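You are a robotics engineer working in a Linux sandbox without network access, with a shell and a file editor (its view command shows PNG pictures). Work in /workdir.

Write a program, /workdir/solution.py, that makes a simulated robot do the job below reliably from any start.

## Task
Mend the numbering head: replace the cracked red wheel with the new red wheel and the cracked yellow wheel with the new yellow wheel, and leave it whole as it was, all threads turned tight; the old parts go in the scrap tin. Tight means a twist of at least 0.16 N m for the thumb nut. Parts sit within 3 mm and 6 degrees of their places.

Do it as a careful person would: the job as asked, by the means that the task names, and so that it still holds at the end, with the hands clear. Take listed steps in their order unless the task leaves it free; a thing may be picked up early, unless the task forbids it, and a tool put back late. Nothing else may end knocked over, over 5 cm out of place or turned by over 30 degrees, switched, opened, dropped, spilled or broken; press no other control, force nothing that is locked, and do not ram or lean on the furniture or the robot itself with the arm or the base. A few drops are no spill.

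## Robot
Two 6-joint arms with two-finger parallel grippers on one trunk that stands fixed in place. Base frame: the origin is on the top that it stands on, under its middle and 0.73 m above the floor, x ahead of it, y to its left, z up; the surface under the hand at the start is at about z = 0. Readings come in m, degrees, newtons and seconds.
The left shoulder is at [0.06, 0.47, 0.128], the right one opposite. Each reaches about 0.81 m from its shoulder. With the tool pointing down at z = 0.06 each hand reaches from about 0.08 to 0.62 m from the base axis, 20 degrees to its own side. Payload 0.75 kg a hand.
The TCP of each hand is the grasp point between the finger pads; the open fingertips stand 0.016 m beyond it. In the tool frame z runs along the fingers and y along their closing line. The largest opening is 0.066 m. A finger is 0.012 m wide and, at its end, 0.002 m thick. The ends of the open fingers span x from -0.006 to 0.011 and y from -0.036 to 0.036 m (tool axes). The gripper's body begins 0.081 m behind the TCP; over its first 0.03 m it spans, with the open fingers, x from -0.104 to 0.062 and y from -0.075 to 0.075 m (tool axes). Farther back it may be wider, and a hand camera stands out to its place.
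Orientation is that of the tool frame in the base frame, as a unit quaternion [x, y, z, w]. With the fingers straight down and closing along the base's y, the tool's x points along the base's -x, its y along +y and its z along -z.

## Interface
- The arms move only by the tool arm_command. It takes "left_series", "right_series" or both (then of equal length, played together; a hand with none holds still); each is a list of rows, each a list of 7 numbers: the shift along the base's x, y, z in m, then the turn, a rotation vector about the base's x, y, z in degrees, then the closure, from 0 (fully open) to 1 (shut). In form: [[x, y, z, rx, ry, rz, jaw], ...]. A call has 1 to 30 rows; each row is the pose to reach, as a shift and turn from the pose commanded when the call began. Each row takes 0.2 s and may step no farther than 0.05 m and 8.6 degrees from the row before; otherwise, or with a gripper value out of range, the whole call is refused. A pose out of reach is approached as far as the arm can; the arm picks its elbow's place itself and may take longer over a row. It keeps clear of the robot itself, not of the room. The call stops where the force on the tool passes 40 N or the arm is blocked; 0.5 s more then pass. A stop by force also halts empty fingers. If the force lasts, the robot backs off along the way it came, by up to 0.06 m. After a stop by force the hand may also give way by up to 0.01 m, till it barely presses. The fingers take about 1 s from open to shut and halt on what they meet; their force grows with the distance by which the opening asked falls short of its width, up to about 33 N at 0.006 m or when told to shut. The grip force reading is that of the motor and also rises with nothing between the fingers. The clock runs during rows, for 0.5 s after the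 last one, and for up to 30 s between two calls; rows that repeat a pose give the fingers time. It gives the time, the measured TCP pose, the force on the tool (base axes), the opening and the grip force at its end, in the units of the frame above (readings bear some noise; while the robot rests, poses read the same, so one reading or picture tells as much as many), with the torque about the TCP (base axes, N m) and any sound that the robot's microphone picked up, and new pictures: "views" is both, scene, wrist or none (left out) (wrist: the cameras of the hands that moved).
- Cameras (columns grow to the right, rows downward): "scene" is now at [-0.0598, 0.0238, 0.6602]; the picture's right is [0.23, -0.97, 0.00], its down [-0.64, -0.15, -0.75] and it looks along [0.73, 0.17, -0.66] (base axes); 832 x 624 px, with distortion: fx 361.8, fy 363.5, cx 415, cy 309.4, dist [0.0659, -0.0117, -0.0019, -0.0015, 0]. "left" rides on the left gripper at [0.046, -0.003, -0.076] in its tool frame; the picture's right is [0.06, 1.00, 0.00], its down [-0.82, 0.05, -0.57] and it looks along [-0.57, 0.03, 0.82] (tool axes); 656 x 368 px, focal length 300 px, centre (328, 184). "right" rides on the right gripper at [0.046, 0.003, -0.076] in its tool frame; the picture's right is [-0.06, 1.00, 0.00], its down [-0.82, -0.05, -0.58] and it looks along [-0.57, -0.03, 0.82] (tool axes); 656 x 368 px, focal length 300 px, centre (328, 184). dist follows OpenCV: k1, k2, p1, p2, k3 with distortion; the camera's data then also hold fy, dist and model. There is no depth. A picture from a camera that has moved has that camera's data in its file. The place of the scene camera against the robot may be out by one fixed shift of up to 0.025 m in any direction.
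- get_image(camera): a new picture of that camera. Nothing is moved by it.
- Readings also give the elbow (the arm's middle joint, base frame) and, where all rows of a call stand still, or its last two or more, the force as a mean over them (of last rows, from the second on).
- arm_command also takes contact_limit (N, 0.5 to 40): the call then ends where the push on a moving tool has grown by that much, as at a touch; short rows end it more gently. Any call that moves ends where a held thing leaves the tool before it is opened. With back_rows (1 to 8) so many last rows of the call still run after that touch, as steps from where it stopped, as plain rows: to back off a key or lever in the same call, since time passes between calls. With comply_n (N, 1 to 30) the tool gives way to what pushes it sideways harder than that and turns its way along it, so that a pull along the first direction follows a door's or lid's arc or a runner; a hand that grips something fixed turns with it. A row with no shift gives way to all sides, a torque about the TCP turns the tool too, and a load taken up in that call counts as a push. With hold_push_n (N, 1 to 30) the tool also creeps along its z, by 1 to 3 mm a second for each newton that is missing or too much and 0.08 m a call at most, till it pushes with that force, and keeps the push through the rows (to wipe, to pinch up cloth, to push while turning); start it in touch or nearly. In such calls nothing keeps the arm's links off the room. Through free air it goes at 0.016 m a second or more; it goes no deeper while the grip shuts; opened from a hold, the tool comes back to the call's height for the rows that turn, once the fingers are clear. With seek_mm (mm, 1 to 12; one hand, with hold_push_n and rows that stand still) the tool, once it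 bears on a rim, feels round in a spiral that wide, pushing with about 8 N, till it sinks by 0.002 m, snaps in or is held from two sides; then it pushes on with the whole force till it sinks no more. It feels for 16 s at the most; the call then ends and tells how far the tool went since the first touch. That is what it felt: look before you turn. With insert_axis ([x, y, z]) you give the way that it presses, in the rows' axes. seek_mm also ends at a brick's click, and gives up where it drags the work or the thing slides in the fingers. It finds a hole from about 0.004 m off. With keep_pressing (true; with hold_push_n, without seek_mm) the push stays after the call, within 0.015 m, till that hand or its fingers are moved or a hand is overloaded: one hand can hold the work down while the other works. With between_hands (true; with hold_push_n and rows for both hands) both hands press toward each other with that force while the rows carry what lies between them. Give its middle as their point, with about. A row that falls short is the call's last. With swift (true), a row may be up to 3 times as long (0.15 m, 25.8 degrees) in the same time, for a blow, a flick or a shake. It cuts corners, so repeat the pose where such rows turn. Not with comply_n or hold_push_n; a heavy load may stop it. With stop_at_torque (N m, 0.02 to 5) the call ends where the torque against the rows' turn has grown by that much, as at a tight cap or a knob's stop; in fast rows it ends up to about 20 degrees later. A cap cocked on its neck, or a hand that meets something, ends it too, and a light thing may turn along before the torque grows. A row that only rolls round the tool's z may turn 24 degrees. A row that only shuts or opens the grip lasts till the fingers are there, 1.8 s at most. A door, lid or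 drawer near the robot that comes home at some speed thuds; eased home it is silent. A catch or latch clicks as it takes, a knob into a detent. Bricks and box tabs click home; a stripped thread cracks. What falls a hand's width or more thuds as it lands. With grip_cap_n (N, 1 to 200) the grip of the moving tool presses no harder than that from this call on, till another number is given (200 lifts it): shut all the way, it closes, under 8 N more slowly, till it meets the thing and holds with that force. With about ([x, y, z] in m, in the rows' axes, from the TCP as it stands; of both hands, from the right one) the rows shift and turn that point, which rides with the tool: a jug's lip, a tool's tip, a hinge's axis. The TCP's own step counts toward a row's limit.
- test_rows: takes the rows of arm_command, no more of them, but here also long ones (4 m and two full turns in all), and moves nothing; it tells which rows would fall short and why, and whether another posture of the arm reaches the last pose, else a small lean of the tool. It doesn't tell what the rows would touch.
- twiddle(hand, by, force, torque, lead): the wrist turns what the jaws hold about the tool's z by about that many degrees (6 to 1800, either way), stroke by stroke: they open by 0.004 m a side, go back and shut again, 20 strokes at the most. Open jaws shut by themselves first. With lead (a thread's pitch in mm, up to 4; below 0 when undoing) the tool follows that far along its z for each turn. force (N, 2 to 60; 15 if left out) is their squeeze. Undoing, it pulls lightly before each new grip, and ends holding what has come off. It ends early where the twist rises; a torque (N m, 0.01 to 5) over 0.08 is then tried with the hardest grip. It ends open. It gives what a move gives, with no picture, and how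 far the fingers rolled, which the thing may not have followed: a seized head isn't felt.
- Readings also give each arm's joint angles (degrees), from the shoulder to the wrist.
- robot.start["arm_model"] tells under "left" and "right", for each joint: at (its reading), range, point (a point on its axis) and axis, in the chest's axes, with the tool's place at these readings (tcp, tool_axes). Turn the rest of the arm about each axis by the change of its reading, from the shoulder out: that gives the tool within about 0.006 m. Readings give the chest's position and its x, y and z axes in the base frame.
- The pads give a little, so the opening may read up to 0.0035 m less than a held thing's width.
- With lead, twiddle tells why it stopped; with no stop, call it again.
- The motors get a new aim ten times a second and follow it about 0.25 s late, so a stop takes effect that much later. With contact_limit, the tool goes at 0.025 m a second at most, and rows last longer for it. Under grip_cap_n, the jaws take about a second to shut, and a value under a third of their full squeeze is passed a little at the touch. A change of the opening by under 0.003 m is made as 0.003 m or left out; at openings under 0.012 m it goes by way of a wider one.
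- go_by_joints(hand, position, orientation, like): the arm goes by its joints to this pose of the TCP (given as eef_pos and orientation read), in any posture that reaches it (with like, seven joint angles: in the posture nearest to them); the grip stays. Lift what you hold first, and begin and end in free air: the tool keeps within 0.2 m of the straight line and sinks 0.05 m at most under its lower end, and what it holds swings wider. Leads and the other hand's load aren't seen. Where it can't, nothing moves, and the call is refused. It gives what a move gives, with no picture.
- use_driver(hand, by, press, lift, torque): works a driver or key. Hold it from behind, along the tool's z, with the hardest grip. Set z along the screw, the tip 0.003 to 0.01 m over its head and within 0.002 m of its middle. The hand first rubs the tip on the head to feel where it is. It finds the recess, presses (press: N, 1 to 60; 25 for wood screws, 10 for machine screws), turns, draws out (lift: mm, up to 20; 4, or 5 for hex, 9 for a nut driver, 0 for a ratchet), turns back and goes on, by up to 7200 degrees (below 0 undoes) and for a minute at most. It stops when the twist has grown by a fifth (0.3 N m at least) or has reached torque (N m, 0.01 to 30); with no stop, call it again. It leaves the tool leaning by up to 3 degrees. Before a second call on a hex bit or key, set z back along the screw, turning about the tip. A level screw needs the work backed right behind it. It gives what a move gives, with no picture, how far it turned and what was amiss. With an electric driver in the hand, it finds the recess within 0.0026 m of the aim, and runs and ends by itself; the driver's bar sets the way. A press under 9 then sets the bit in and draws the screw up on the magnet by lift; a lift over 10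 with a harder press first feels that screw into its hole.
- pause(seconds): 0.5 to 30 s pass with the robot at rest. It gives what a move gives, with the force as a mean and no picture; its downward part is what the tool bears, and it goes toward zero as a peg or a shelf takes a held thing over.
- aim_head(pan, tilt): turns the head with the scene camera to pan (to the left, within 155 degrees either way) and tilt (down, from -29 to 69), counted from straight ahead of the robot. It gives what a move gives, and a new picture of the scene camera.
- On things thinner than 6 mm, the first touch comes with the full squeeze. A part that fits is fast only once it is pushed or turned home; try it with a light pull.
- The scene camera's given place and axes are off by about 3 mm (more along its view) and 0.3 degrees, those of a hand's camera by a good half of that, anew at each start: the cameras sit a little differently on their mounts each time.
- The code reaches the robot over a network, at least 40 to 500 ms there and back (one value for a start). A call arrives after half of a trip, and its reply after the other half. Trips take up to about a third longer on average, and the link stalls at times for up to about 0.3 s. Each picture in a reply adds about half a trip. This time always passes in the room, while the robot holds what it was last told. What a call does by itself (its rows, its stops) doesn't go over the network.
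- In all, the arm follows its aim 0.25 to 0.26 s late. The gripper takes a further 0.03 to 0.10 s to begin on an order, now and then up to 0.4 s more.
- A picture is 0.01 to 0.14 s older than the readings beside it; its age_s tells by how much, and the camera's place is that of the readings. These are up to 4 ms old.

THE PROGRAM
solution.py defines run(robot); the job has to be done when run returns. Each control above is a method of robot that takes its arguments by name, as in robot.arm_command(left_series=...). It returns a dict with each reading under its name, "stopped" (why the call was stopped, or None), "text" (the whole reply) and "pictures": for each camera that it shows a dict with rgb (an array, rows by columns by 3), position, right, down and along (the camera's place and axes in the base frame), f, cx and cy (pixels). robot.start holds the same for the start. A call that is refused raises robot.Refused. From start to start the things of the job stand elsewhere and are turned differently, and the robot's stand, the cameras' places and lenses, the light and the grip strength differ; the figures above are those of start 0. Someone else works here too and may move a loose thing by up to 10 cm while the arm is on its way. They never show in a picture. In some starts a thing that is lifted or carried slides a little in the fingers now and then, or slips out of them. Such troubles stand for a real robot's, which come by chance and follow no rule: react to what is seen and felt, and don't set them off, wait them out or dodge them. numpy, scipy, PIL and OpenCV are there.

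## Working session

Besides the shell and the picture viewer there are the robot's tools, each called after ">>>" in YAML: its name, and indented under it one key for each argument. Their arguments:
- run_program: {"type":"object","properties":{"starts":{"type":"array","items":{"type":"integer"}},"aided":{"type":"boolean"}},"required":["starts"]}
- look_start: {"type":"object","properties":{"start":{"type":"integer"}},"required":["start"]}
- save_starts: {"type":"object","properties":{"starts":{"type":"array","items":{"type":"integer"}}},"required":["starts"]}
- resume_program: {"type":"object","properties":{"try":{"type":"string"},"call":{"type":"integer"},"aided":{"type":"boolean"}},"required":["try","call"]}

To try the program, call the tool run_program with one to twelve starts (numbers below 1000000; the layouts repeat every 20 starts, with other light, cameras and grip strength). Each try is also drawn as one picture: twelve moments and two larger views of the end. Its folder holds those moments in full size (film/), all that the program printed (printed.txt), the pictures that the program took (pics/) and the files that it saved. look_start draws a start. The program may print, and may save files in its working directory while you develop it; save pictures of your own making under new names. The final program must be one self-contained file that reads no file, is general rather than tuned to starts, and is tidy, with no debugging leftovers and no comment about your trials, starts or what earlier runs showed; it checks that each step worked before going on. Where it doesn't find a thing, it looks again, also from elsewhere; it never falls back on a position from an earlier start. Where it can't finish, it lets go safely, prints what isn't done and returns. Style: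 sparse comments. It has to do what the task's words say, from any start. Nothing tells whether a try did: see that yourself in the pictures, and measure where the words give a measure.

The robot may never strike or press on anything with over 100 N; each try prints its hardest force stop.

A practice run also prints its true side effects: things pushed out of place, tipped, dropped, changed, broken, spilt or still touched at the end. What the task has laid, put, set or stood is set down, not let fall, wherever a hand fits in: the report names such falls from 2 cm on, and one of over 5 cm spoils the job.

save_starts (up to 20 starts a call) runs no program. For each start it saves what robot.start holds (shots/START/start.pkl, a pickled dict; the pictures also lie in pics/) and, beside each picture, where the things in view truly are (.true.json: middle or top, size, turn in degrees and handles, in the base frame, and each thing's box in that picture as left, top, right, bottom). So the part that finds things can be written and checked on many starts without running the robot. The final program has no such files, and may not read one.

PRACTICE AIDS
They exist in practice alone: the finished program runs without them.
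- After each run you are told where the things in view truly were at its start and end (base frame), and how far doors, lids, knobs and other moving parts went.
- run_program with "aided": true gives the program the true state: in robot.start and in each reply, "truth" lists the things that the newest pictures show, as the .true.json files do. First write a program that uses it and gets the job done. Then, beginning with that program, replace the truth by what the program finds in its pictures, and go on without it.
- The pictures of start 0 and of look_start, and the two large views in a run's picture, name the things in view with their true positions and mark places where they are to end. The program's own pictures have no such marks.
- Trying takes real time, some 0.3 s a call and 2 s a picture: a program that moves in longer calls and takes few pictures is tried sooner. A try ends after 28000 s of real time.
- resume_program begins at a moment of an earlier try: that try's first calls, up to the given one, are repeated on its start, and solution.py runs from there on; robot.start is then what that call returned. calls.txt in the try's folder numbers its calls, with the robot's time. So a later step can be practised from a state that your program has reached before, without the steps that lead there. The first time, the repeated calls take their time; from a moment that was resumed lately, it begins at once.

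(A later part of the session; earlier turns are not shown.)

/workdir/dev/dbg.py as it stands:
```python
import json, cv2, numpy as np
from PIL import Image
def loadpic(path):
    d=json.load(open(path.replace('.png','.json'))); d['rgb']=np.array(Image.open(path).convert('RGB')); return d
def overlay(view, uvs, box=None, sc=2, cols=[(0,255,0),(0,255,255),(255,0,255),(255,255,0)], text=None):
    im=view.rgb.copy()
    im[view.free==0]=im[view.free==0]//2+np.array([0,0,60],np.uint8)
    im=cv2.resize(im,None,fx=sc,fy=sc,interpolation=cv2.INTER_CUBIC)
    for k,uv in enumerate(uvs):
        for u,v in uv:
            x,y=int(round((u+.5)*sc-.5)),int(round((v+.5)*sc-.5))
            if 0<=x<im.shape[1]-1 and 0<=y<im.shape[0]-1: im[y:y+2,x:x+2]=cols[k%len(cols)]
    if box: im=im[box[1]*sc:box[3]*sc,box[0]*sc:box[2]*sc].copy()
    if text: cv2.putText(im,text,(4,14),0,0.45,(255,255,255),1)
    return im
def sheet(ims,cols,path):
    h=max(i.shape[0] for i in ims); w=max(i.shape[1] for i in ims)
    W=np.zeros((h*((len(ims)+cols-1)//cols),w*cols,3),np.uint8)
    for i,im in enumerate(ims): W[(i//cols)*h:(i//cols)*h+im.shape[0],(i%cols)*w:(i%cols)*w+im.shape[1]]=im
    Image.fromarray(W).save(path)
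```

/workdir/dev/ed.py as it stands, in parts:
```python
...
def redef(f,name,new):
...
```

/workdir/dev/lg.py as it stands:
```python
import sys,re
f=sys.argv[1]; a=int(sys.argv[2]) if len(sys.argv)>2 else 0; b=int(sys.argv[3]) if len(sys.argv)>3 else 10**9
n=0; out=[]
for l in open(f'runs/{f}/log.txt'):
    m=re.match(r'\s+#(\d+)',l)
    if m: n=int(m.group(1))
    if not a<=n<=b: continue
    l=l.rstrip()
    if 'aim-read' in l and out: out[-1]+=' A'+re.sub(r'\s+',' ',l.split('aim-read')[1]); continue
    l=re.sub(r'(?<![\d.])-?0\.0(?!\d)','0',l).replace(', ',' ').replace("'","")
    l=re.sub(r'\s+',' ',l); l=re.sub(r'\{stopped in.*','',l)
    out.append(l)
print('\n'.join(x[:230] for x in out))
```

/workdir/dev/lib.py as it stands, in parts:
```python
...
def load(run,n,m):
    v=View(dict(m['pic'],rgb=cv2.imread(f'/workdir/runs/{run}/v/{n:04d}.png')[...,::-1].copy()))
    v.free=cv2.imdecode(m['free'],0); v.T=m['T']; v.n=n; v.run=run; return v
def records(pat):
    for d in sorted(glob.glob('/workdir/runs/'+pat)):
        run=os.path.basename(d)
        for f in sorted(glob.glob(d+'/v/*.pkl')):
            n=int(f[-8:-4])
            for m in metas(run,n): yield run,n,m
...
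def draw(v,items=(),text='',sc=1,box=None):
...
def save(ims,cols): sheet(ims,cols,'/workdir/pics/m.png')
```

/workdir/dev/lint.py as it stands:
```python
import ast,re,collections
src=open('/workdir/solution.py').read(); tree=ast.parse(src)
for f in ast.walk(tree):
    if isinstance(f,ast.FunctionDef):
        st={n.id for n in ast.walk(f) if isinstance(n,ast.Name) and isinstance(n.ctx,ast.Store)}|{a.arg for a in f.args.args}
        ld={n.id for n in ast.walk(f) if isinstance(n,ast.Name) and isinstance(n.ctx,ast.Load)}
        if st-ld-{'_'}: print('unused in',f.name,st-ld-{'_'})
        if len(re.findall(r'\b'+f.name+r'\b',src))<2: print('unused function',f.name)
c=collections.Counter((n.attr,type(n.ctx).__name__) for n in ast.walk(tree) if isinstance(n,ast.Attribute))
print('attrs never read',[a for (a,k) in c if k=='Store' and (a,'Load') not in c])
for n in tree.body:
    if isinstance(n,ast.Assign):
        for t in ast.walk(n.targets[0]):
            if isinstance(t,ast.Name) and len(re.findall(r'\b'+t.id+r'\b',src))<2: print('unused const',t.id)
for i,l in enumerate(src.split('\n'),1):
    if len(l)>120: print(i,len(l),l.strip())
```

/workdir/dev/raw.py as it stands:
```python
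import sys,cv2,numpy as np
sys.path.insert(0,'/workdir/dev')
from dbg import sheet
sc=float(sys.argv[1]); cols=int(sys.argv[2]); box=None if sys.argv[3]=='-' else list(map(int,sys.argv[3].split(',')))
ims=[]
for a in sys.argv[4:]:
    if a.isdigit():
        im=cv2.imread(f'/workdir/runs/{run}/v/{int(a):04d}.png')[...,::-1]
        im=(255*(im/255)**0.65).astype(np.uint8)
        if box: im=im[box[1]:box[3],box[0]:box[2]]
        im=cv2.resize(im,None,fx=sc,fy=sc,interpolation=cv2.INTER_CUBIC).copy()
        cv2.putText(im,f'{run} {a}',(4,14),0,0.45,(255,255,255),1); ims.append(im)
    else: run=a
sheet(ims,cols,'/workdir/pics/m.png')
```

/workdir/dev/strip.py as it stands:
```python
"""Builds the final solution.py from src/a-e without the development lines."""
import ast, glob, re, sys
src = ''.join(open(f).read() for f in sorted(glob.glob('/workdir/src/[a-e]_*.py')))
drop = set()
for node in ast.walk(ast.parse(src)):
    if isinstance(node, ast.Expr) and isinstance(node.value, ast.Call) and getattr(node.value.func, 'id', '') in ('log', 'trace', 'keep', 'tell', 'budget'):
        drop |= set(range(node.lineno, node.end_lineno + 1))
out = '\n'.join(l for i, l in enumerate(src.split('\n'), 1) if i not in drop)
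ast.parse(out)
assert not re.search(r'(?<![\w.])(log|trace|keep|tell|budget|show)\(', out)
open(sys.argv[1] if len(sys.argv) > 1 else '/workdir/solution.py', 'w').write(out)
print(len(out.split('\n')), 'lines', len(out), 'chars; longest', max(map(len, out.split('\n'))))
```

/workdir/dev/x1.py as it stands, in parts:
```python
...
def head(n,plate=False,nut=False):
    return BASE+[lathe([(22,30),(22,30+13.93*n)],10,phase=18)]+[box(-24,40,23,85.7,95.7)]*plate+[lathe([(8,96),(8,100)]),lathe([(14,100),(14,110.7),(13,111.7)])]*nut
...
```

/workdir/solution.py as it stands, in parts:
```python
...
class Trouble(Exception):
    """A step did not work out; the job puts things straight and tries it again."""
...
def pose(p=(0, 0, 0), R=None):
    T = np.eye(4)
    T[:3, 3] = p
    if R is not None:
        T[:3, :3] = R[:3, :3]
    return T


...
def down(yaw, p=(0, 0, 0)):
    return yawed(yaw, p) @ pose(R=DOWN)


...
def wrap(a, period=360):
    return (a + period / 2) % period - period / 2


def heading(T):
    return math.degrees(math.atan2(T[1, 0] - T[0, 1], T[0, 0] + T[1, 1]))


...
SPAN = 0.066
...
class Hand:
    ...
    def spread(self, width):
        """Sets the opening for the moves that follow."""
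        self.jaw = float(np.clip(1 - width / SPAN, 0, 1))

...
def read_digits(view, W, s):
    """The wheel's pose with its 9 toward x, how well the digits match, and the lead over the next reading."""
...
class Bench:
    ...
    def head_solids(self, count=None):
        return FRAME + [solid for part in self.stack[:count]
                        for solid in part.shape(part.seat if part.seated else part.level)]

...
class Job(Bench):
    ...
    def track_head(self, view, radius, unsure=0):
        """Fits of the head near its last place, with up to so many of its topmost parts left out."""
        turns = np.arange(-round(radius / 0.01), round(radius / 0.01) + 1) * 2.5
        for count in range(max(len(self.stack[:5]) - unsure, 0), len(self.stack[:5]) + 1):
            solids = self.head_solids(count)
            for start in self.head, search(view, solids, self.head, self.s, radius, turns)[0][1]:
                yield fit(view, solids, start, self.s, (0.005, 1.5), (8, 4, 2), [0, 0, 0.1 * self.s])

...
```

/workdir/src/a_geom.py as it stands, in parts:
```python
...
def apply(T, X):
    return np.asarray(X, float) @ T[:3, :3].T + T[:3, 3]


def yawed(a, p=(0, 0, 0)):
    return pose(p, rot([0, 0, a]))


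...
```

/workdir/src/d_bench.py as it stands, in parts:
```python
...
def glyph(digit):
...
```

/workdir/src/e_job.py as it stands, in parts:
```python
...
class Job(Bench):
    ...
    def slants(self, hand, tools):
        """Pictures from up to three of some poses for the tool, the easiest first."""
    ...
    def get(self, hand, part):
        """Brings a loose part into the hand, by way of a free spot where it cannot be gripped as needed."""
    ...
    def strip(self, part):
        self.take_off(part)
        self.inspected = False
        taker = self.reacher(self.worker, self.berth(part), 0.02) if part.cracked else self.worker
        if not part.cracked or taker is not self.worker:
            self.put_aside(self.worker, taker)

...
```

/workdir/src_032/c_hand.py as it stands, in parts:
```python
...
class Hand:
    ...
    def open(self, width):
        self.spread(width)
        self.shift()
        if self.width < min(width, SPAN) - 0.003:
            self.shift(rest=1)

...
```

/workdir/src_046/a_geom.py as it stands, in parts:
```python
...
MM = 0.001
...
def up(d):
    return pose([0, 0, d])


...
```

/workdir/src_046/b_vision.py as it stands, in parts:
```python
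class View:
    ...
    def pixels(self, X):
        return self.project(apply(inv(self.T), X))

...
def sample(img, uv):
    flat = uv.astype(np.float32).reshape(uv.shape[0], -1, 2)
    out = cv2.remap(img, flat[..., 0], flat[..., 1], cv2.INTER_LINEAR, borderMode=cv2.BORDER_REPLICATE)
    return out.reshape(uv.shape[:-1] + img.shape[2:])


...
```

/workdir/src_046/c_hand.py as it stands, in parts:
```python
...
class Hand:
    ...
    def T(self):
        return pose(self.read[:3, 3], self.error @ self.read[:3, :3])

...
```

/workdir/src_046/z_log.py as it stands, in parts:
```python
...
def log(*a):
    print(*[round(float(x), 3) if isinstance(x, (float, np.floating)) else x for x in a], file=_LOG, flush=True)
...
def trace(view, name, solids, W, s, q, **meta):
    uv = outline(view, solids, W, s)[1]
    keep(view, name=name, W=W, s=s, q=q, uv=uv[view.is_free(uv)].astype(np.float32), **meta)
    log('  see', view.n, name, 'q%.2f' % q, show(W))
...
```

```bash
cd /workdir && python dev/lg.py 052_start158 14 30 | cut -c1-170; cat > dev/t_dig2.py <<'E'
exec(open('/workdir/dev/lib.py').read())
ims=[]
for run,n,m in records(sys.argv[1]):
    if m.get('name')=='proof':
        v=load(run,n,m); W,s=m['W'],m['s']
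        ims.append(draw(v,[m['uv']],f'{run} {n}',1))
        rows=[]
        for k in range(3,-1,-1):
            u,z=np.mgrid[7.2:-7.3:-0.25,0:11.6:0.25]; row=[]
            for face in range(10):
                F=W@up((30+14*k)*MM*s)@yawed(36*(face+1)+(20 if k==3 else 0))
                X=apply(F,np.dstack([0*u+20.9,u,z])*MM*s); eye=v.T[:3,3]-X.mean((0,1))
                w=F[:3,0]@eye/np.linalg.norm(eye)-0.15
                row.append(np.pad(sample(v.rgb,v.pixels(X))*(w>0),((2,2),(2,2),(0,0))))
            rows.append(np.hstack(row))
        g=np.hstack([np.pad(glyph(d),((2,2),(8,9))) for d in range(10)]).astype(np.uint8)
        ims.append(cv2.resize(np.vstack(rows+[np.dstack([g]*3)]).astype(np.uint8),(656,368)))
save(ims,2)
E
python dev/t_dig2.py '052*'
```

```text
 #14 729 L (5r [0 0 0 -4.0 5.0 101.4]) > p [308.6 6.9 187.2] z [1.8 -1.7] y-120.4 F [-1.3 1.2 -1.0] T-0.04 w65.9/0 A [-1.2 -1.6 9.82] [-1.08 -0.45 0.02]
 #15 732 L (12r [-28.6 463.2 82.8 0.6 0.2 0.4]) > p [281.9 469.9 272.6] z [0.3 -1.8] y-119.8 F [0.1 -0.1 -1.1] T0.03 w65.9/0 A [-3.1 -1.4 7.22] [-0.34 -1.75 -0.1 ]
 places red wheel [(0.72 [375.1 -174.9]) (0.18 [448.0 -9.2]) (0.18 [73.5 -35.7]) (0.17 [153.1 -12.5])]
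 places yellow wheel [(0.74 [375.1 -221.3]) (0.1 [332.0 368.5]) (0.09 [123.2 239.3]) (0.08 [73.5 325.4])]
 places tin [(0.53 [368.4 -194.8]) (0.39 [385.0 -211.3]) (0.36 [381.7 -174.9]) (0.35 [232.6 -261.0]) (0.34 [202.8 265.8])]
 see 16 tin q0.75 [367.9 -191.6 14.1 0 0 93.3]
===== check the digits
 #17 737 L (10r [33.1 -359.7 -93.5 2.2 -1.2 24.4]) > p [312.1 109.9 176.8] z [2.5 2.4] y-95.8 F [-2.2 2.2 -0.4] T-0.03 w65.9/0 A [-0.22 -1.09 9.55] [-1.14 -0.96 0.18]
 #18 738 L (2r [2.9 0.3 -52.7 -3.3 0.8 0.3]) > p [311.8 105.6 128.5] z [2.4 -1.2] y-95.2 F [-0.4 -1.4 0.5] T0.02 w65.9/0 A [2.96 3.51 5.17] [-0.78 -0.26 -0.01]
 see 19 proof q0.71 [309.4 11.7 12.8 0.5 0.5 -83.9]
 digit turn 2.0 0.678 0.238
 digit turn 2.0 0.702 0.21
 digit turn 1.0 0.711 0.22
 digit turn 21.0 0.611 0.135
 #20 742 L (2r [0 0 58.6 0 0 0]) > p [311.5 109.0 172.0] z [1.4 0.2] y-95.3 F [-0.6 0.5 -1.3] T0.02 w65.9/0 A [ 3.26 0.11 20.29] [-2.2 -1.25 0.05]
 #21 743 L (3r [-37.8 -3.5 7.1 -1.7 -0.1 23.8]) > p [280.3 105.3 187.4] z [2.6 -0.9] y-71.6 F [1.5 -2.7 0.7] T-0.02 w65.9/0 A [-3.37 0.28 12.01] [-1.54 -1.09 0.23]
 #22 744 L (2r [-6.6 0.2 -63.3 -0.1 1.0 0.1]) > p [274.1 107.1 134.1] z [2.4 -1.9] y-71.3 F [-0.1 -0.8 0.5] T-0.03 w65.9/0 A [-3.81 -1.35 2.04] [-0.64 -0.26 0.07]
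 see 23 proof q0.69 [309.3 13.9 12.7 0.1 0.3 -83.9]
 digit turn 21.0 0.577 0.152
 #24 746 L (1r [0 0 0 0 0 0]) > p [274.0 107.0 133.5] z [2.4 -1.9] y-71.3 F [0.7 -0.2 1.0] T-0.07 w65.9/0 A [-3.71 -1.25 2.64] [-0.64 -0.26 0.07]
 #25 747 L (2r [0 0 53.6 0 0 0]) > p [273.5 108.3 173.6] z [1.6 -0.3] y-71.0 F [-0.1 -0.1 -0.6] T0.00 w65.9/0 A [-3.21 -2.55 16.16] [-2.22 -1.1 -0.17]
 #26 750 L (10r [6.5 361.8 96.4 -2.3 0.7 59.4]) > p [277.5 466.9 276.9] z [2.7 -1.0] y-11.6 F [0.3 0.7 -0.3] T0.05 w65.9/0 A [-0.71 0.65 9.26] [-0.24 -1.41 -0.09]
REAL 49.1 CPU 9.826 04:02:30
```

View /workdir/pics/m.png

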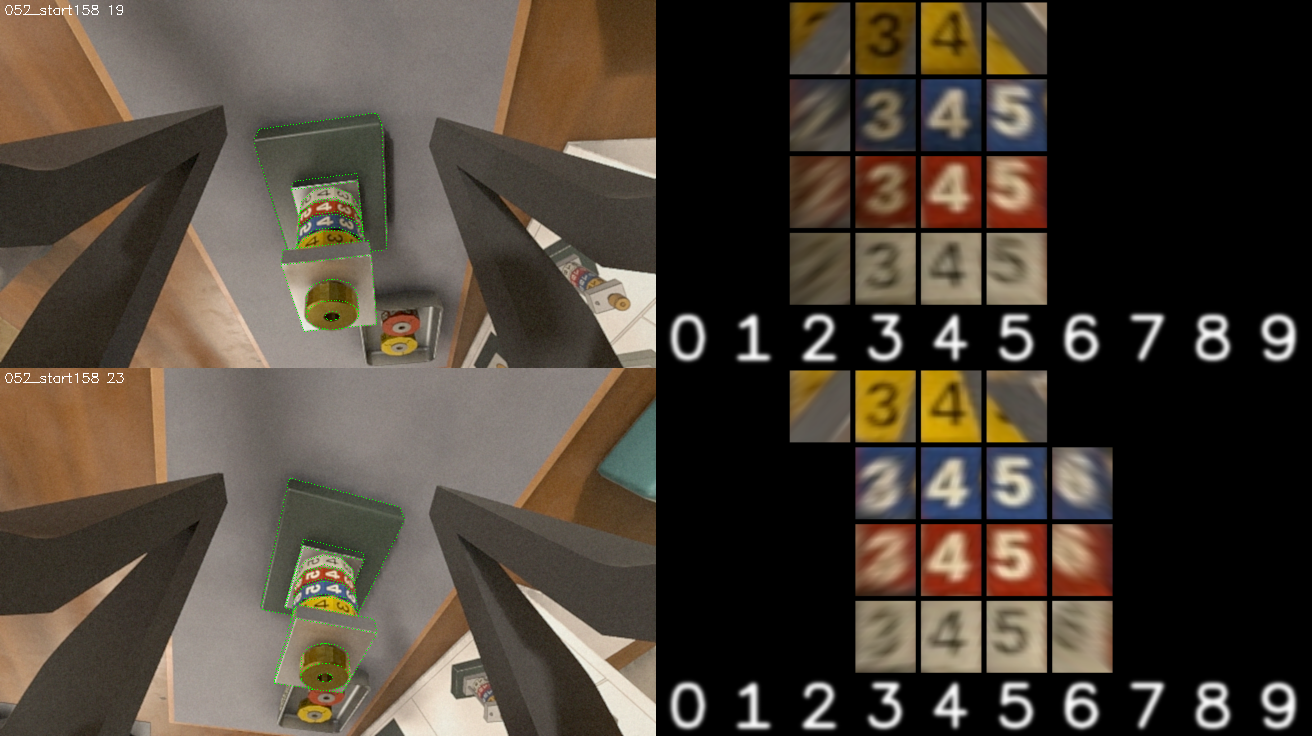

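```bash
cd /workdir && python - <<'E'
exec(open('dev/ed.py').read())
redef('d','digit_turn','''
def digit_turn(view, W, s):
    """How far a wheel is turned from a pose, going by its digits alone."""
    seen = max((read_digits(view, W @ yawed(turn), s, play=0) for turn in range(-18, 18)), key=quality)[0]
    log('  digit turn', wrap(heading(seen) - heading(W)), read_digits(view, seen, s, play=0)[1])
    return wrap(heading(seen) - heading(W))
''')
redef('e','proofread','''
    def proofread(self):
        """Reads the digits of the finished head. A wheel that shows turned from every side has to be set anew."""
        hand, readings = self.worker, {part: [] for part in self.stack[:4]}
        hand.spread(SPAN)
        tools = [self.head @ down(a, [0, 0, 0.11]) @ pose([0.1, 0, 0]) for a in (-108, -72, -12, 12, 72, 108)]
        for view in self.slants(hand, sorted(tools, key=hand.lack)[:4]):
            W, q = max(self.track_head(view, 0.025), key=quality)
            trace(view, 'proof', self.head_solids(), W, self.s, q)
            if q < 0.55:
                continue
            for part, turns in readings.items():
                turns.append(digit_turn(view, W @ up(part.seat * MM * self.s), self.s))
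            readings = {part: turns for part, turns in readings.items() if abs(turns[-1]) > 5.5}
            if not readings:
                self.proved = True
                return
        for part, turns in readings.items():
            if (np.diff(np.sort(turns)) < 3.5).any():
                part.turn, part.oriented = wrap(np.median(turns), 36), False
        self.doubt = self.nut
        raise Trouble('the digits are not seen to line up')
''')
E
cat src/[a-e]_*.py src/z_log.py dev/x_158.py > solution.py
```

```text
(no output)
```

>>> resume_program:
  try: "046_start158"
  call: 589

```text
start 158: the program ran to its end; ended at 1193 s after 376 calls; force stops 0; side effects: none; picture: runs/053_start158/film.png
truly, at the start (base frame, m): white wheel middle [0.305, 0.015, 0.046], turned -87.0 degrees; red wheel middle [0.378, 0.2, 0.017], turned 35.0 degrees; blue wheel middle [0.305, 0.015, 0.073], turned -87.0 degrees; yellow wheel middle [0.396, 0.33, 0.017], turned 26.0 degrees; end plate middle [0.306, 0.008, 0.098], turned -87.0 degrees; thumb nut middle [0.305, 0.015, 0.111], turned -87.0 degrees; cracked red wheel middle [0.305, 0.015, 0.06], turned -87.0 degrees; cracked yellow wheel middle [0.305, 0.015, 0.087], turned -87.0 degrees; scrap tin top [0.369, -0.185, 0.014], turned -87.0 degrees; postage printer print key middle [0.568, -0.456, 0.129], slid to -0.0 (shut 0.0, open 0.003); service block middle [0.305, 0.015, 0.063], turned -87.0 degrees; grey baize board middle [0.305, 0.015, 0.005], turned -87.0 degrees; postage printer middle [0.58, -0.455, 0.062], turned -87.0 degrees; numbering press knob middle [0.313, -0.68, 0.074], turned to -0.0 degrees (shut 0.0, open 18.0); sleeve heat sealer bar middle [0.552, 0.254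, 0.096], turned to -0.0 degrees (shut 0.0, open 24.0); numbering press middle [0.317, -0.68, 0.042], turned -87.0 degrees
truly, at the end (base frame, m): white wheel middle [0.306, 0.014, 0.046], turned -86.0 degrees; red wheel middle [0.306, 0.014, 0.06], turned -86.0 degrees; blue wheel middle [0.307, 0.014, 0.073], turned -86.0 degrees; yellow wheel middle [0.306, 0.014, 0.087], turned -86.0 degrees; end plate middle [0.307, 0.006, 0.098], turned -87.0 degrees; thumb nut middle [0.306, 0.013, 0.111], turned -19.0 degrees; cracked red wheel middle [0.371, -0.169, 0.021], turned -178.0 degrees; cracked yellow wheel middle [0.371, -0.213, 0.021], turned -177.0 degrees; scrap tin top [0.37, -0.187, 0.014], turned -87.0 degrees; library seal press lever middle [0.23, 0.467, 0.132], turned to -0.0 degrees (shut 0.0, open 26.0); library seal press seal die middle [0.257, 0.468, 0.058], slid to -0.0 (shut 0.0, open 0.016); library seal press middle [0.257, 0.468, 0.049], turned -87.0 degrees; coin counting bank zero key middle [0.464, 0.535, 0.079], slid to -0.0 (shut 0.0, open 0.003); numbering press knob middle [0.313, -0.68, 0.074], turned to -0.0 degrees (shut 0.0, open 18.0); hole punch lever middle [0.224, 0.657, 0.074], turned to -0.0 degrees (shut 0.0, open 20.0); postage printer print key middle [0.568, -0.456, 0.129], slid to -0.0 (shut 0.0, open 0.003)
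truly, parts that move: postage printer print key slides from 0 (shut) to 3 (open) mm: -0 at the start, -0 to -0 on the way, -0 at the end; numbering press knob turns from 0 (shut) to 18 (open) degrees: -0 at the start, -0 to -0 on the way, -0 at the end; sleeve heat sealer bar turns from 0 (shut) to 24 (open) degrees: -0 at the start, -0 to -0 on the way, -0 at the end; library seal press lever turns from 0 (shut) to 26 (open) degrees: -0 at the start, -0 to -0 on the way, -0 at the end; library seal press seal die slides from 0 (shut) to 16 (open) mm: -0 at the start, -0 to -0 on the way, -0 at the end; hole punch lever turns from 0 (shut) to 20 (open) degrees: -0 at the start, -0 to -0 on the way, -0 at the end; coin counting bank lid turns from 0 (shut) to 100 (open) degrees: -0 at the start, -0 to -0 on the way, -0 at the end; coin counting bank zero key slides from 0 (shut) to 3 (open) mm: -0 at the start, -0 to -0 on the way, -0 at the end
```

```bash
cd /workdir && cp dev/final_046.py solution.py && grep -E '=====|TROUBLE|digit|proof|REAL|Error' runs/053_start158/log.txt | cut -c1-200
```

```text
===== check the digits
  see 19 proof q0.72 [308.6, 12.2, 14.0, 1.0, 0.6, -84.2]
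  digit turn 1.0 0.691
  digit turn 2.0 0.69
  digit turn 1.0 0.716
  digit turn 22.0 0.624
  see 23 proof q0.71 [308.7, 14.1, 14.2, 0.4, 0.3, -83.7]
  digit turn 21.0 0.591
  see 28 proof q0.69 [304.0, 15.5, 14.0, 0.3, 0.2, -84.0]
  digit turn 22.0 0.673
TROUBLE the digits are not seen to line up
===== take off the thumb nut
===== take off the thumb nut
===== take off the end plate
TROUBLE the end plate slipped from the fingers
===== take off the yellow wheel
===== find the end plate
===== take off the yellow wheel
===== check the stripped head
===== put on the yellow wheel
  digits 0.79 0.224
===== put on the end plate
===== tighten the thumb nut
===== check the digits
  see 371 proof q0.72 [310.2, 12.6, 13.2, 0.8, -0.0, -84.2]
  digit turn 1.0 0.723
  digit turn 3.0 0.669
  digit turn 2.0 0.709
  digit turn 3.0 0.557
REAL 1389.462 CPU 35.512 04:27:24
```

```bash
cd /workdir && cat > dev/drop.py <<'E'
import re,sys,glob
for pat in sys.argv[1:]:
  for d in sorted(glob.glob('/workdir/runs/'+pat)):
    L=[]
    for l in open(d+'/log.txt'):
        m=re.match(r"  #(\d+) \d+ [LR] \('\d+r', (\[.*?\])\) > p (\[.*?\]) .* F (\[.*?\]) T\S+ w([\d.]+)/(-?\d+)(.*)",l)
        if m: L.append((int(m[1]),eval(m[2]),eval(m[3]),eval(m[4]),float(m[5]),int(m[6]),m[7]))
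    out=[]
    for a,b,c in zip(L,L[1:],L[2:]):
        if b[4]<29 and b[4]>22 and b[5]>15 and c[5]<10:
            out.append('%.0f>%.0f:%.1f'%(a[3][2],b[3][2],c[2][2]-b[2][2]))
    print(d.split('/')[-1],' '.join(out))
E
python dev/drop.py '053*' '046_start158' '046_start160'
```

```text
053_start158 8>1:0.2 4>-3:0.2 10>-0:-1.1 3>-2:-0.1 8>0:2.3 -0>3:0.0 6>-1:0.0 8>1:-0.9 7>1:-1.8 8>-0:0.2 7>0:-2.2 9>5:0.0
046_start158 5>4:-5.6 8>11:-3.0 6>11:-2.8 6>9:-1.5 6>7:-4.7 1>1:-0.2 6>6:-5.9 6>6:-5.0 10>8:-5.8 7>6:-4.4 7>8:-5.4 11>9:-1.9
046_start160 8>6:-2.8 5>5:-1.0 6>6:-4.6 5>8:-3.8 -7>-6:0.1 0>4:0.0 5>10:0.1 5>11:-0.1 8>10:0.0 8>9:-0.2 9>9:0.1 6>9:0.3
```

```bash
cd /workdir && grep -nE 'room 0.00|room -|== grasp|=====|digits' runs/046_start162/log.txt | grep -v 'thumb nut' | cut -c1-140; cat dev/hd.py | head -20; python - <<'E'
import re
for l in open('/workdir/runs/046_start162/log.txt'):
    m=re.match(r"  #(\d+) \d+ [LR] .* > p (\[.*?\]) .* F (\[.*?\]) T",l)
    if m and eval(m[2])[1]>280 and eval(m[2])[2]<150: print(l[:170].strip())
E
```

```text
1:===== find the things
362:===== take off the end plate
363:== grasp end plate left [5.5, 0.0, 18.5, 0.0, 0.0, 0.0]
424:===== take off the cracked yellow wheel
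425:== grasp cracked yellow wheel left [0.0, 0.0, 19.5, 0.0, 0.0, -18.0]
490:===== scrap the cracked yellow wheel
506:== grasp cracked yellow wheel right [0.0, 0.0, 19.5, 0.0, 0.0, -162.0]
562:===== take off the blue wheel
563:== grasp blue wheel left [0.0, 0.0, 19.5, 0.0, 0.0, -18.0]
626:===== take off the cracked red wheel
627:== grasp cracked red wheel left [0.0, 0.0, 19.5, 0.0, 0.0, -18.0]
694:===== scrap the cracked red wheel
708:== grasp cracked red wheel right [0.0, 0.0, 19.5, 0.0, 0.0, -126.0]
758:===== check the stripped head
767:===== put on the red wheel
778:  digits 0.823 0.225
783:== grasp red wheel left [0.0, 0.0, 19.5, 0.0, 0.0, 162.0]
860:===== put on the blue wheel
872:== grasp blue wheel left [0.0, 0.0, 19.5, 0.0, 0.0, 162.0]
947:===== put on the yellow wheel
954:  grip [0.0, 0.0, -90.0] room 0.003
957:== grasp yellow wheel left [0.0, 0.0, 19.5, 0.0, 0.0, -90.0]
1008:  digits 0.826 0.269
1013:== grasp yellow wheel left [0.0, 0.0, 19.5, 0.0, 0.0, 18.0]
1096:===== put on the end plate
1107:== grasp end plate left [5.5, 0.0, 18.5, 0.0, 0.0, 0.0]
import sys,re
p=None;n=0
for l in open(f'runs/{sys.argv[1]}/log.txt'):
    m=re.match(r'\s+#(\d+)',l)
    if m: n=m.group(1)
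    m=re.match(r'\s*head \[([^\]]+)\]',l)
    if m:
        v=eval(m.group(1))
        if p is None or abs(v[5]-p[5])>3 or abs(v[0]-p[0])+abs(v[1]-p[1])>7: print(n,v[:2],v[5],end='; ')
        p=v
print()
#180 234 L ('2r', [0.0, 0.0, 48.0, 0.0, -0.0, -0.0]) > p [380.4, 281.7, 69.0] z [-2.9, -2.3] y-135.0 F [-0.4, -0.5, -1.1] T-0.01 w58.1/0
#394 490 L ('4r', [-3.1, 2.7, -92.6, -0.5, -0.0, 0.9]) > p [302.5, 397.9, 89.5] z [-0.1, -2.5] y-75.2 F [-0.1, 0.7, 0.3] T0.02 w56.0/0
#396 491 L ('2r', [-0.1, 3.8, -43.1, 0.1, 0.8, 0.2]) > p [302.4, 401.2, 46.9] z [-0.8, -2.7] y-74.6 F [0.1, -0.4, 1.3] T-0.02 w56.0/0
#398 492 L ('1r', [0.7, 1.4, -20.0, 0.3, 0.2, 0.1]) > p [303.1, 402.0, 27.0] z [-1.0, -2.6] y-74.8 F [0.2, -0.8, 0.6] T0.01 w56.0/0
#399 494 L ('2r', [0.0, 0.0, 0.0, 0.0, 0.0, 0.0]) > p [303.1, 402.5, 25.5] z [-1.1, -2.5] y-74.8 F [0.2, -0.4, 2.1] T0.02 w37.8/26 {'grip_cap_n': 28}
```

```bash
cd /workdir; python dev/lg.py 046_start162 386 402 | cut -c1-150; python dev/raw.py 1 2 - 046_start162 $(ls runs/046_start162/v | grep png | sed 's/.png//' | awk '$1>=386 && $1<=400')
```

```text
 #386 480 L (2r [0 0 43.0 0 0 0]) > p [319.6 74.4 106.5] z [-3.9 1.0] y77.9 F [0.7 -0.3 -0.8] T0.00 w55.6/0 A [ 2.92 -0.28 10.42] [-1.19 -0.88 0.25]
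 #387 480 L (1r [0 0 16.9 0 0 0]) > p [320.3 73.3 123.6] z [-4.0 1.0] y77.7 F [-0.3 0.9 -2.0] T-0.02 w55.6/0 A [ 2.22 0.82 10.22] [-1.21 -1.05 0.41]
 see 388 head q0.75 [322.4 70.6 11.4 -0.2 -0.2 -84.1]
 head [322.0 70.1 11.4 0 0 -84.1] skew [ 2.59 -0.28 -0.01]
 see 388 blue wheel q0.72 [322.1 70.0 64.8 -0.2 0 -84.3]
 on shaft blue wheel 58.531 -0.208 0.116
===== put on the yellow wheel
 #389 482 L (3r [0 0 60.8 0 0 0]) > p [322.4 70.7 185.5] z [-3.8 0.6] y77.7 F [-0.4 0.1 -1.0] T-0.02 w65.8/0 A [0.12 3.42 9.14] [-0.78 -0.85 0.4 ]
 #390 484 L (8r [-12.4 309.6 -9.1 0.5 -1.3 40.9]) > p [311.5 378.8 192.4] z [-0.5 -1.6] y118.9 F [1.6 -0.6 0.2] T0.01 w65.8/0 A [-1.37 4.92 -6.84] [0.
 places yellow wheel [(0.54 [303.0 399.8]) (0.04 [273.2 401.0]) (0.02 [314.1 378.7]) (0.02 [329.0 408.4])]
 see 391 yellow wheel q0.77 [303.1 394.7 15.6 -2.7 31.1 -20.9]
 grip [0 0 -90.0] room 0.003
 grip [0 19.6 90.0] room 0.011
 grip [0 19.6 -90.0] room 0.011
== grasp yellow wheel left [0 0 19.5 0 0 -90.0]
 #392 488 L (9r [0 0 0 -3.9 -4.2 -193.7]) > p [308.4 383.0 190.0] z [-3.6 -0.3] y-73.9 F [-1.7 1.7 -1.9] T-0.01 w56.0/0 A [ 1.73 0.72 -4.44] [-1. -2.5
 #393 488 L (1r [-5.6 15.0 -13.6 -2.1 -2.5 -0.9]) > p [306.5 394.8 178.6] z [-1.1 -1.8] y-75.9 F [1.4 -0.9 0.6] T0.05 w56.0/0 A [-1.96 3.92 -6.62] [-1
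 #394 490 L (4r [-3.1 2.7 -92.6 -0.5 0 0.9]) > p [302.5 397.9 89.5] z [-0.1 -2.5] y-75.2 F [-0.1 0.7 0.3] T0.02 w56.0/0 A [ -1.09 3.54 -10.15] [-1.31 
 see 395 yellow wheel q0.82 [302.7 399.1 10.6 -3.7 30.7 15.1]
 crack 0
 #396 491 L (2r [-0.1 3.8 -43.1 0.1 0.8 0.2]) > p [302.4 401.2 46.9] z [-0.8 -2.7] y-74.6 F [0.1 -0.4 1.3] T-0.02 w56.0/0 A [ -1.11 4.03 -10.62] [-0.9
 see 397 yellow wheel q0.84 [303.6 399.7 9.3 -3.7 29.6 15.4]
 crack 0
 #398 492 L (1r [0.7 1.4 -20.0 0.3 0.2 0.1]) > p [303.1 402.0 27.0] z [-1.0 -2.6] y-74.8 F [0.2 -0.8 0.6] T0.01 w56.0/0 A [ -1.1 4.61 -10.69] [-0.86 -
 #399 494 L (2r [0 0 0 0 0 0]) > p [303.1 402.5 25.5] z [-1.1 -2.5] y-74.8 F [0.2 -0.4 2.1] T0.02 w37.8/26 {grip_cap_n: 28} A [-1.1 4.11 -9.19] [-0.93
 taken [2.8 0 -16.3 -29.5 0 90.0]
== put aside yellow wheel
 #400 496 L (6r [0 0 158.9 0 0 0]) > p [299.6 403.7 175.2] z [-2.3 -2.3] y-75.0 F [-0.4 -0.5 -1.4] T-0.03 w37.8/26 A [2.4 2.91 0.03] [-1.17 -2.76 0.61
 #401 498 L (7r [80.6 -247.9 1.2 -1.4 -3.1 -44.9]) > p [381.7 160.0 176.7] z [-1.2 -3.0] y-118.9 F [-2.0 1.9 -0.4] T0.06 w37.8/26 A [ 0.9 -1.34 -0.25]
 held [2.7 0.1 -18.7 -29.5 0.1 90.7] loose q0.84 [2.6 -0.4 -18.7 -28.4 3.4 90.1]
 see 402 held yellow wheel q0.82 [380.7 157.1 158.0 13.6 26.9 -28.7]
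 bare 402 0 0.9
```

View /workdir/pics/m.png

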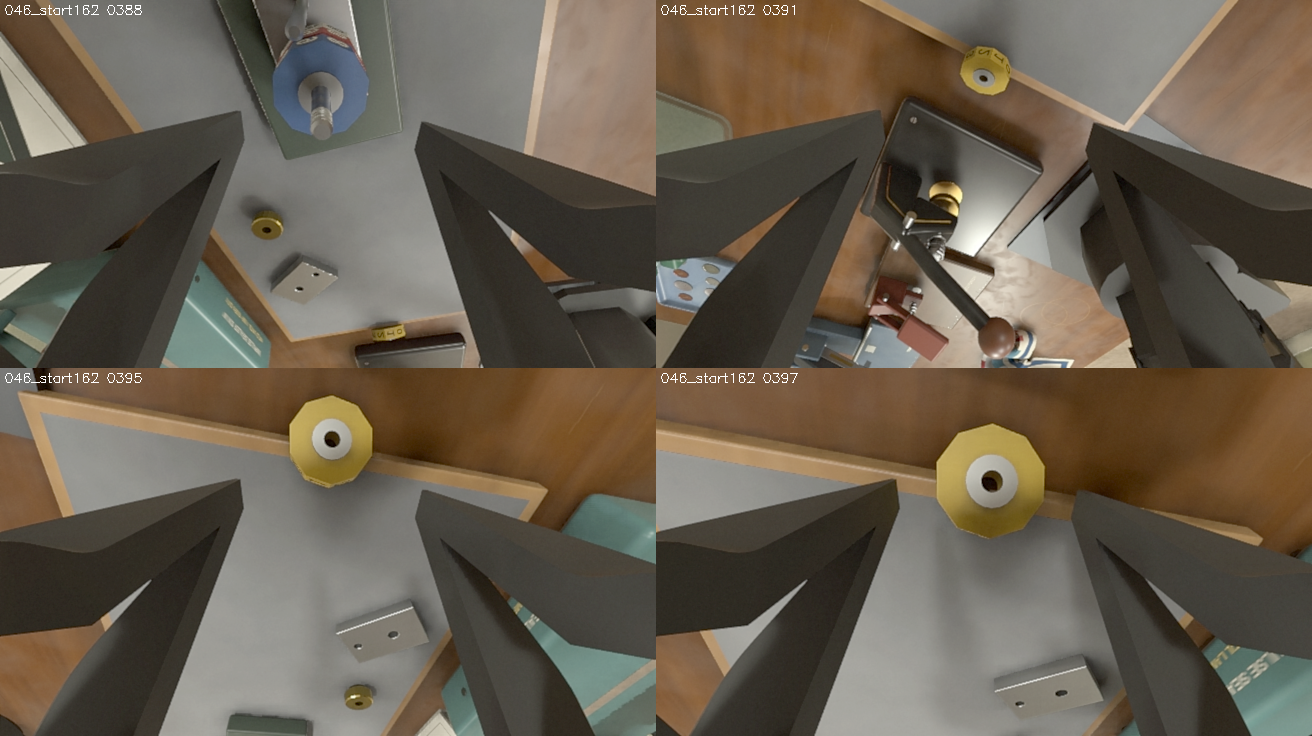

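```bash
cd /workdir && python dev/strip.py && python dev/lint.py; cp solution.py dev/final_054.py; cp -r src src_054; wc solution.py; grep -nE '\b(log|trace|keep|tell|show|budget|open)\(' solution.py; diff dev/final_046.py solution.py
```

```text
1706 lines 82337 chars; longest 119
attrs never read []
 1705 10397 82337 solution.py
172:        r, g, b = cv2.split(np.log(cv2.GaussianBlur(self.rgb.astype(np.float32), (0, 0), 0.7) + 20))
4c4
< from functools import cached_property
---
> from functools import cached_property, lru_cache
552c552
<         return self.shape is nut or abs(self.level - self.seat) < PITCH / 2 and abs(self.turn) < 3.8
---
>         return self.shape is nut or abs(self.level - self.seat) < PITCH / 2 and abs(self.turn) < 3.8 and self.oriented
603a604
> @lru_cache
613c614
< def read_digits(view, W, s):
---
> def read_digits(view, W, s, play=1.7):
615c616
<     u, z = np.mgrid[7.2:-7.3:-0.25, 0:11.6:0.25]
---
>     u, z = np.mgrid[5.5 + play:-5.6 - play:-0.25, 0:11.6:0.25]
632a634,639
> def digit_turn(view, W, s):
>     """How far a wheel is turned from a pose, going by its digits alone."""
>     seen = max((read_digits(view, W @ yawed(turn), s, play=0) for turn in range(-18, 18)), key=quality)[0]
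>     return wrap(heading(seen) - heading(W))
> 
> 
921c928
<         self.surveyed = self.inspected = self.tight = False
---
>         self.surveyed = self.inspected = self.tight = self.proved = False
1120,1122c1127,1128
<     def orient(self, hand, part):
<         """Reads the digits on a wheel's rim from a slant."""
<         tools = [down(a, part.at[:3, 3] + [0, 0, 0.075]) @ pose([0.09, 0, 0]) for a in range(0, 360, 30)]
---
>     def slants(self, hand, tools):
>         """Pictures from up to three of some poses for the tool, the easiest first."""
1128c1134,1139
<             view = hand.look()
---
>             yield hand.look()
> 
>     def orient(self, hand, part):
>         """Reads the digits on a wheel's rim from a slant."""
>         tools = [down(a, part.at[:3, 3] + [0, 0, 0.075]) @ pose([0.09, 0, 0]) for a in range(0, 360, 30)]
>         for view in self.slants(hand, tools):
1513a1525,1530
>     def leave_nut(self):
>         """Stops bearing down before it lets go, or the fingers would drop onto the plate and jolt the wheels."""
>         if self.worker.force[2] > 2:
>             self.worker.shift([0, 0, 0.007])
>         self.worker.release(self.nut.opening(self.s))
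> 
1515c1532
<         hand, loose = self.worker, 0
---
>         hand, loose, self.tight = self.worker, 0, False
1530c1547
<             hand.release(self.nut.opening(self.s))
---
>             self.leave_nut()
1544c1561
<             hand.release(part.opening(self.s))
---
>             self.leave_nut()
1550c1567
<             hand.release(part.opening(self.s))
---
>             self.leave_nut()
1566a1584,1604
>     def proofread(self):
>         """Reads the digits of the finished head. A wheel that shows turned from every side has to be set anew."""
>         hand, readings = self.worker, {part: [] for part in self.stack[:4]}
>         hand.spread(SPAN)
>         tools = [self.head @ down(a, [0, 0, 0.11]) @ pose([0.1, 0, 0]) for a in (-108, -72, -12, 12, 72, 108)]
>         for view in self.slants(hand, sorted(tools, key=hand.lack)[:4]):
>             W, q = max(self.track_head(view, 0.025), key=quality)
>             if q < 0.55:
>                 continue
>             for part, turns in readings.items():
>                 turns.append(digit_turn(view, W @ up(part.seat * MM * self.s), self.s))
>             readings = {part: turns for part, turns in readings.items() if abs(turns[-1]) > 5.5}
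>             if not readings:
>                 self.proved = True
>                 return
>         for part, turns in readings.items():
>             if (np.diff(np.sort(turns)) < 3.5).any():
>                 part.turn, part.oriented = wrap(np.median(turns), 36), False
>         self.doubt = self.nut
>         raise Trouble('the digits are not seen to line up')
> 
1596a1635
>                 part.oriented |= part.near is not None
1630c1669,1670
<         return steps + [('tighten the thumb nut', self.screw_on)] * (not self.tight)
---
>         steps += [('tighten the thumb nut', self.screw_on)] * (right < len(wanted) or not self.tight)
>         return steps + [('check the digits', self.proofread)] * (not self.proved)
```

```bash
cd /workdir && cmp solution.py dev/final_054.py
```

```text
(no output)
```

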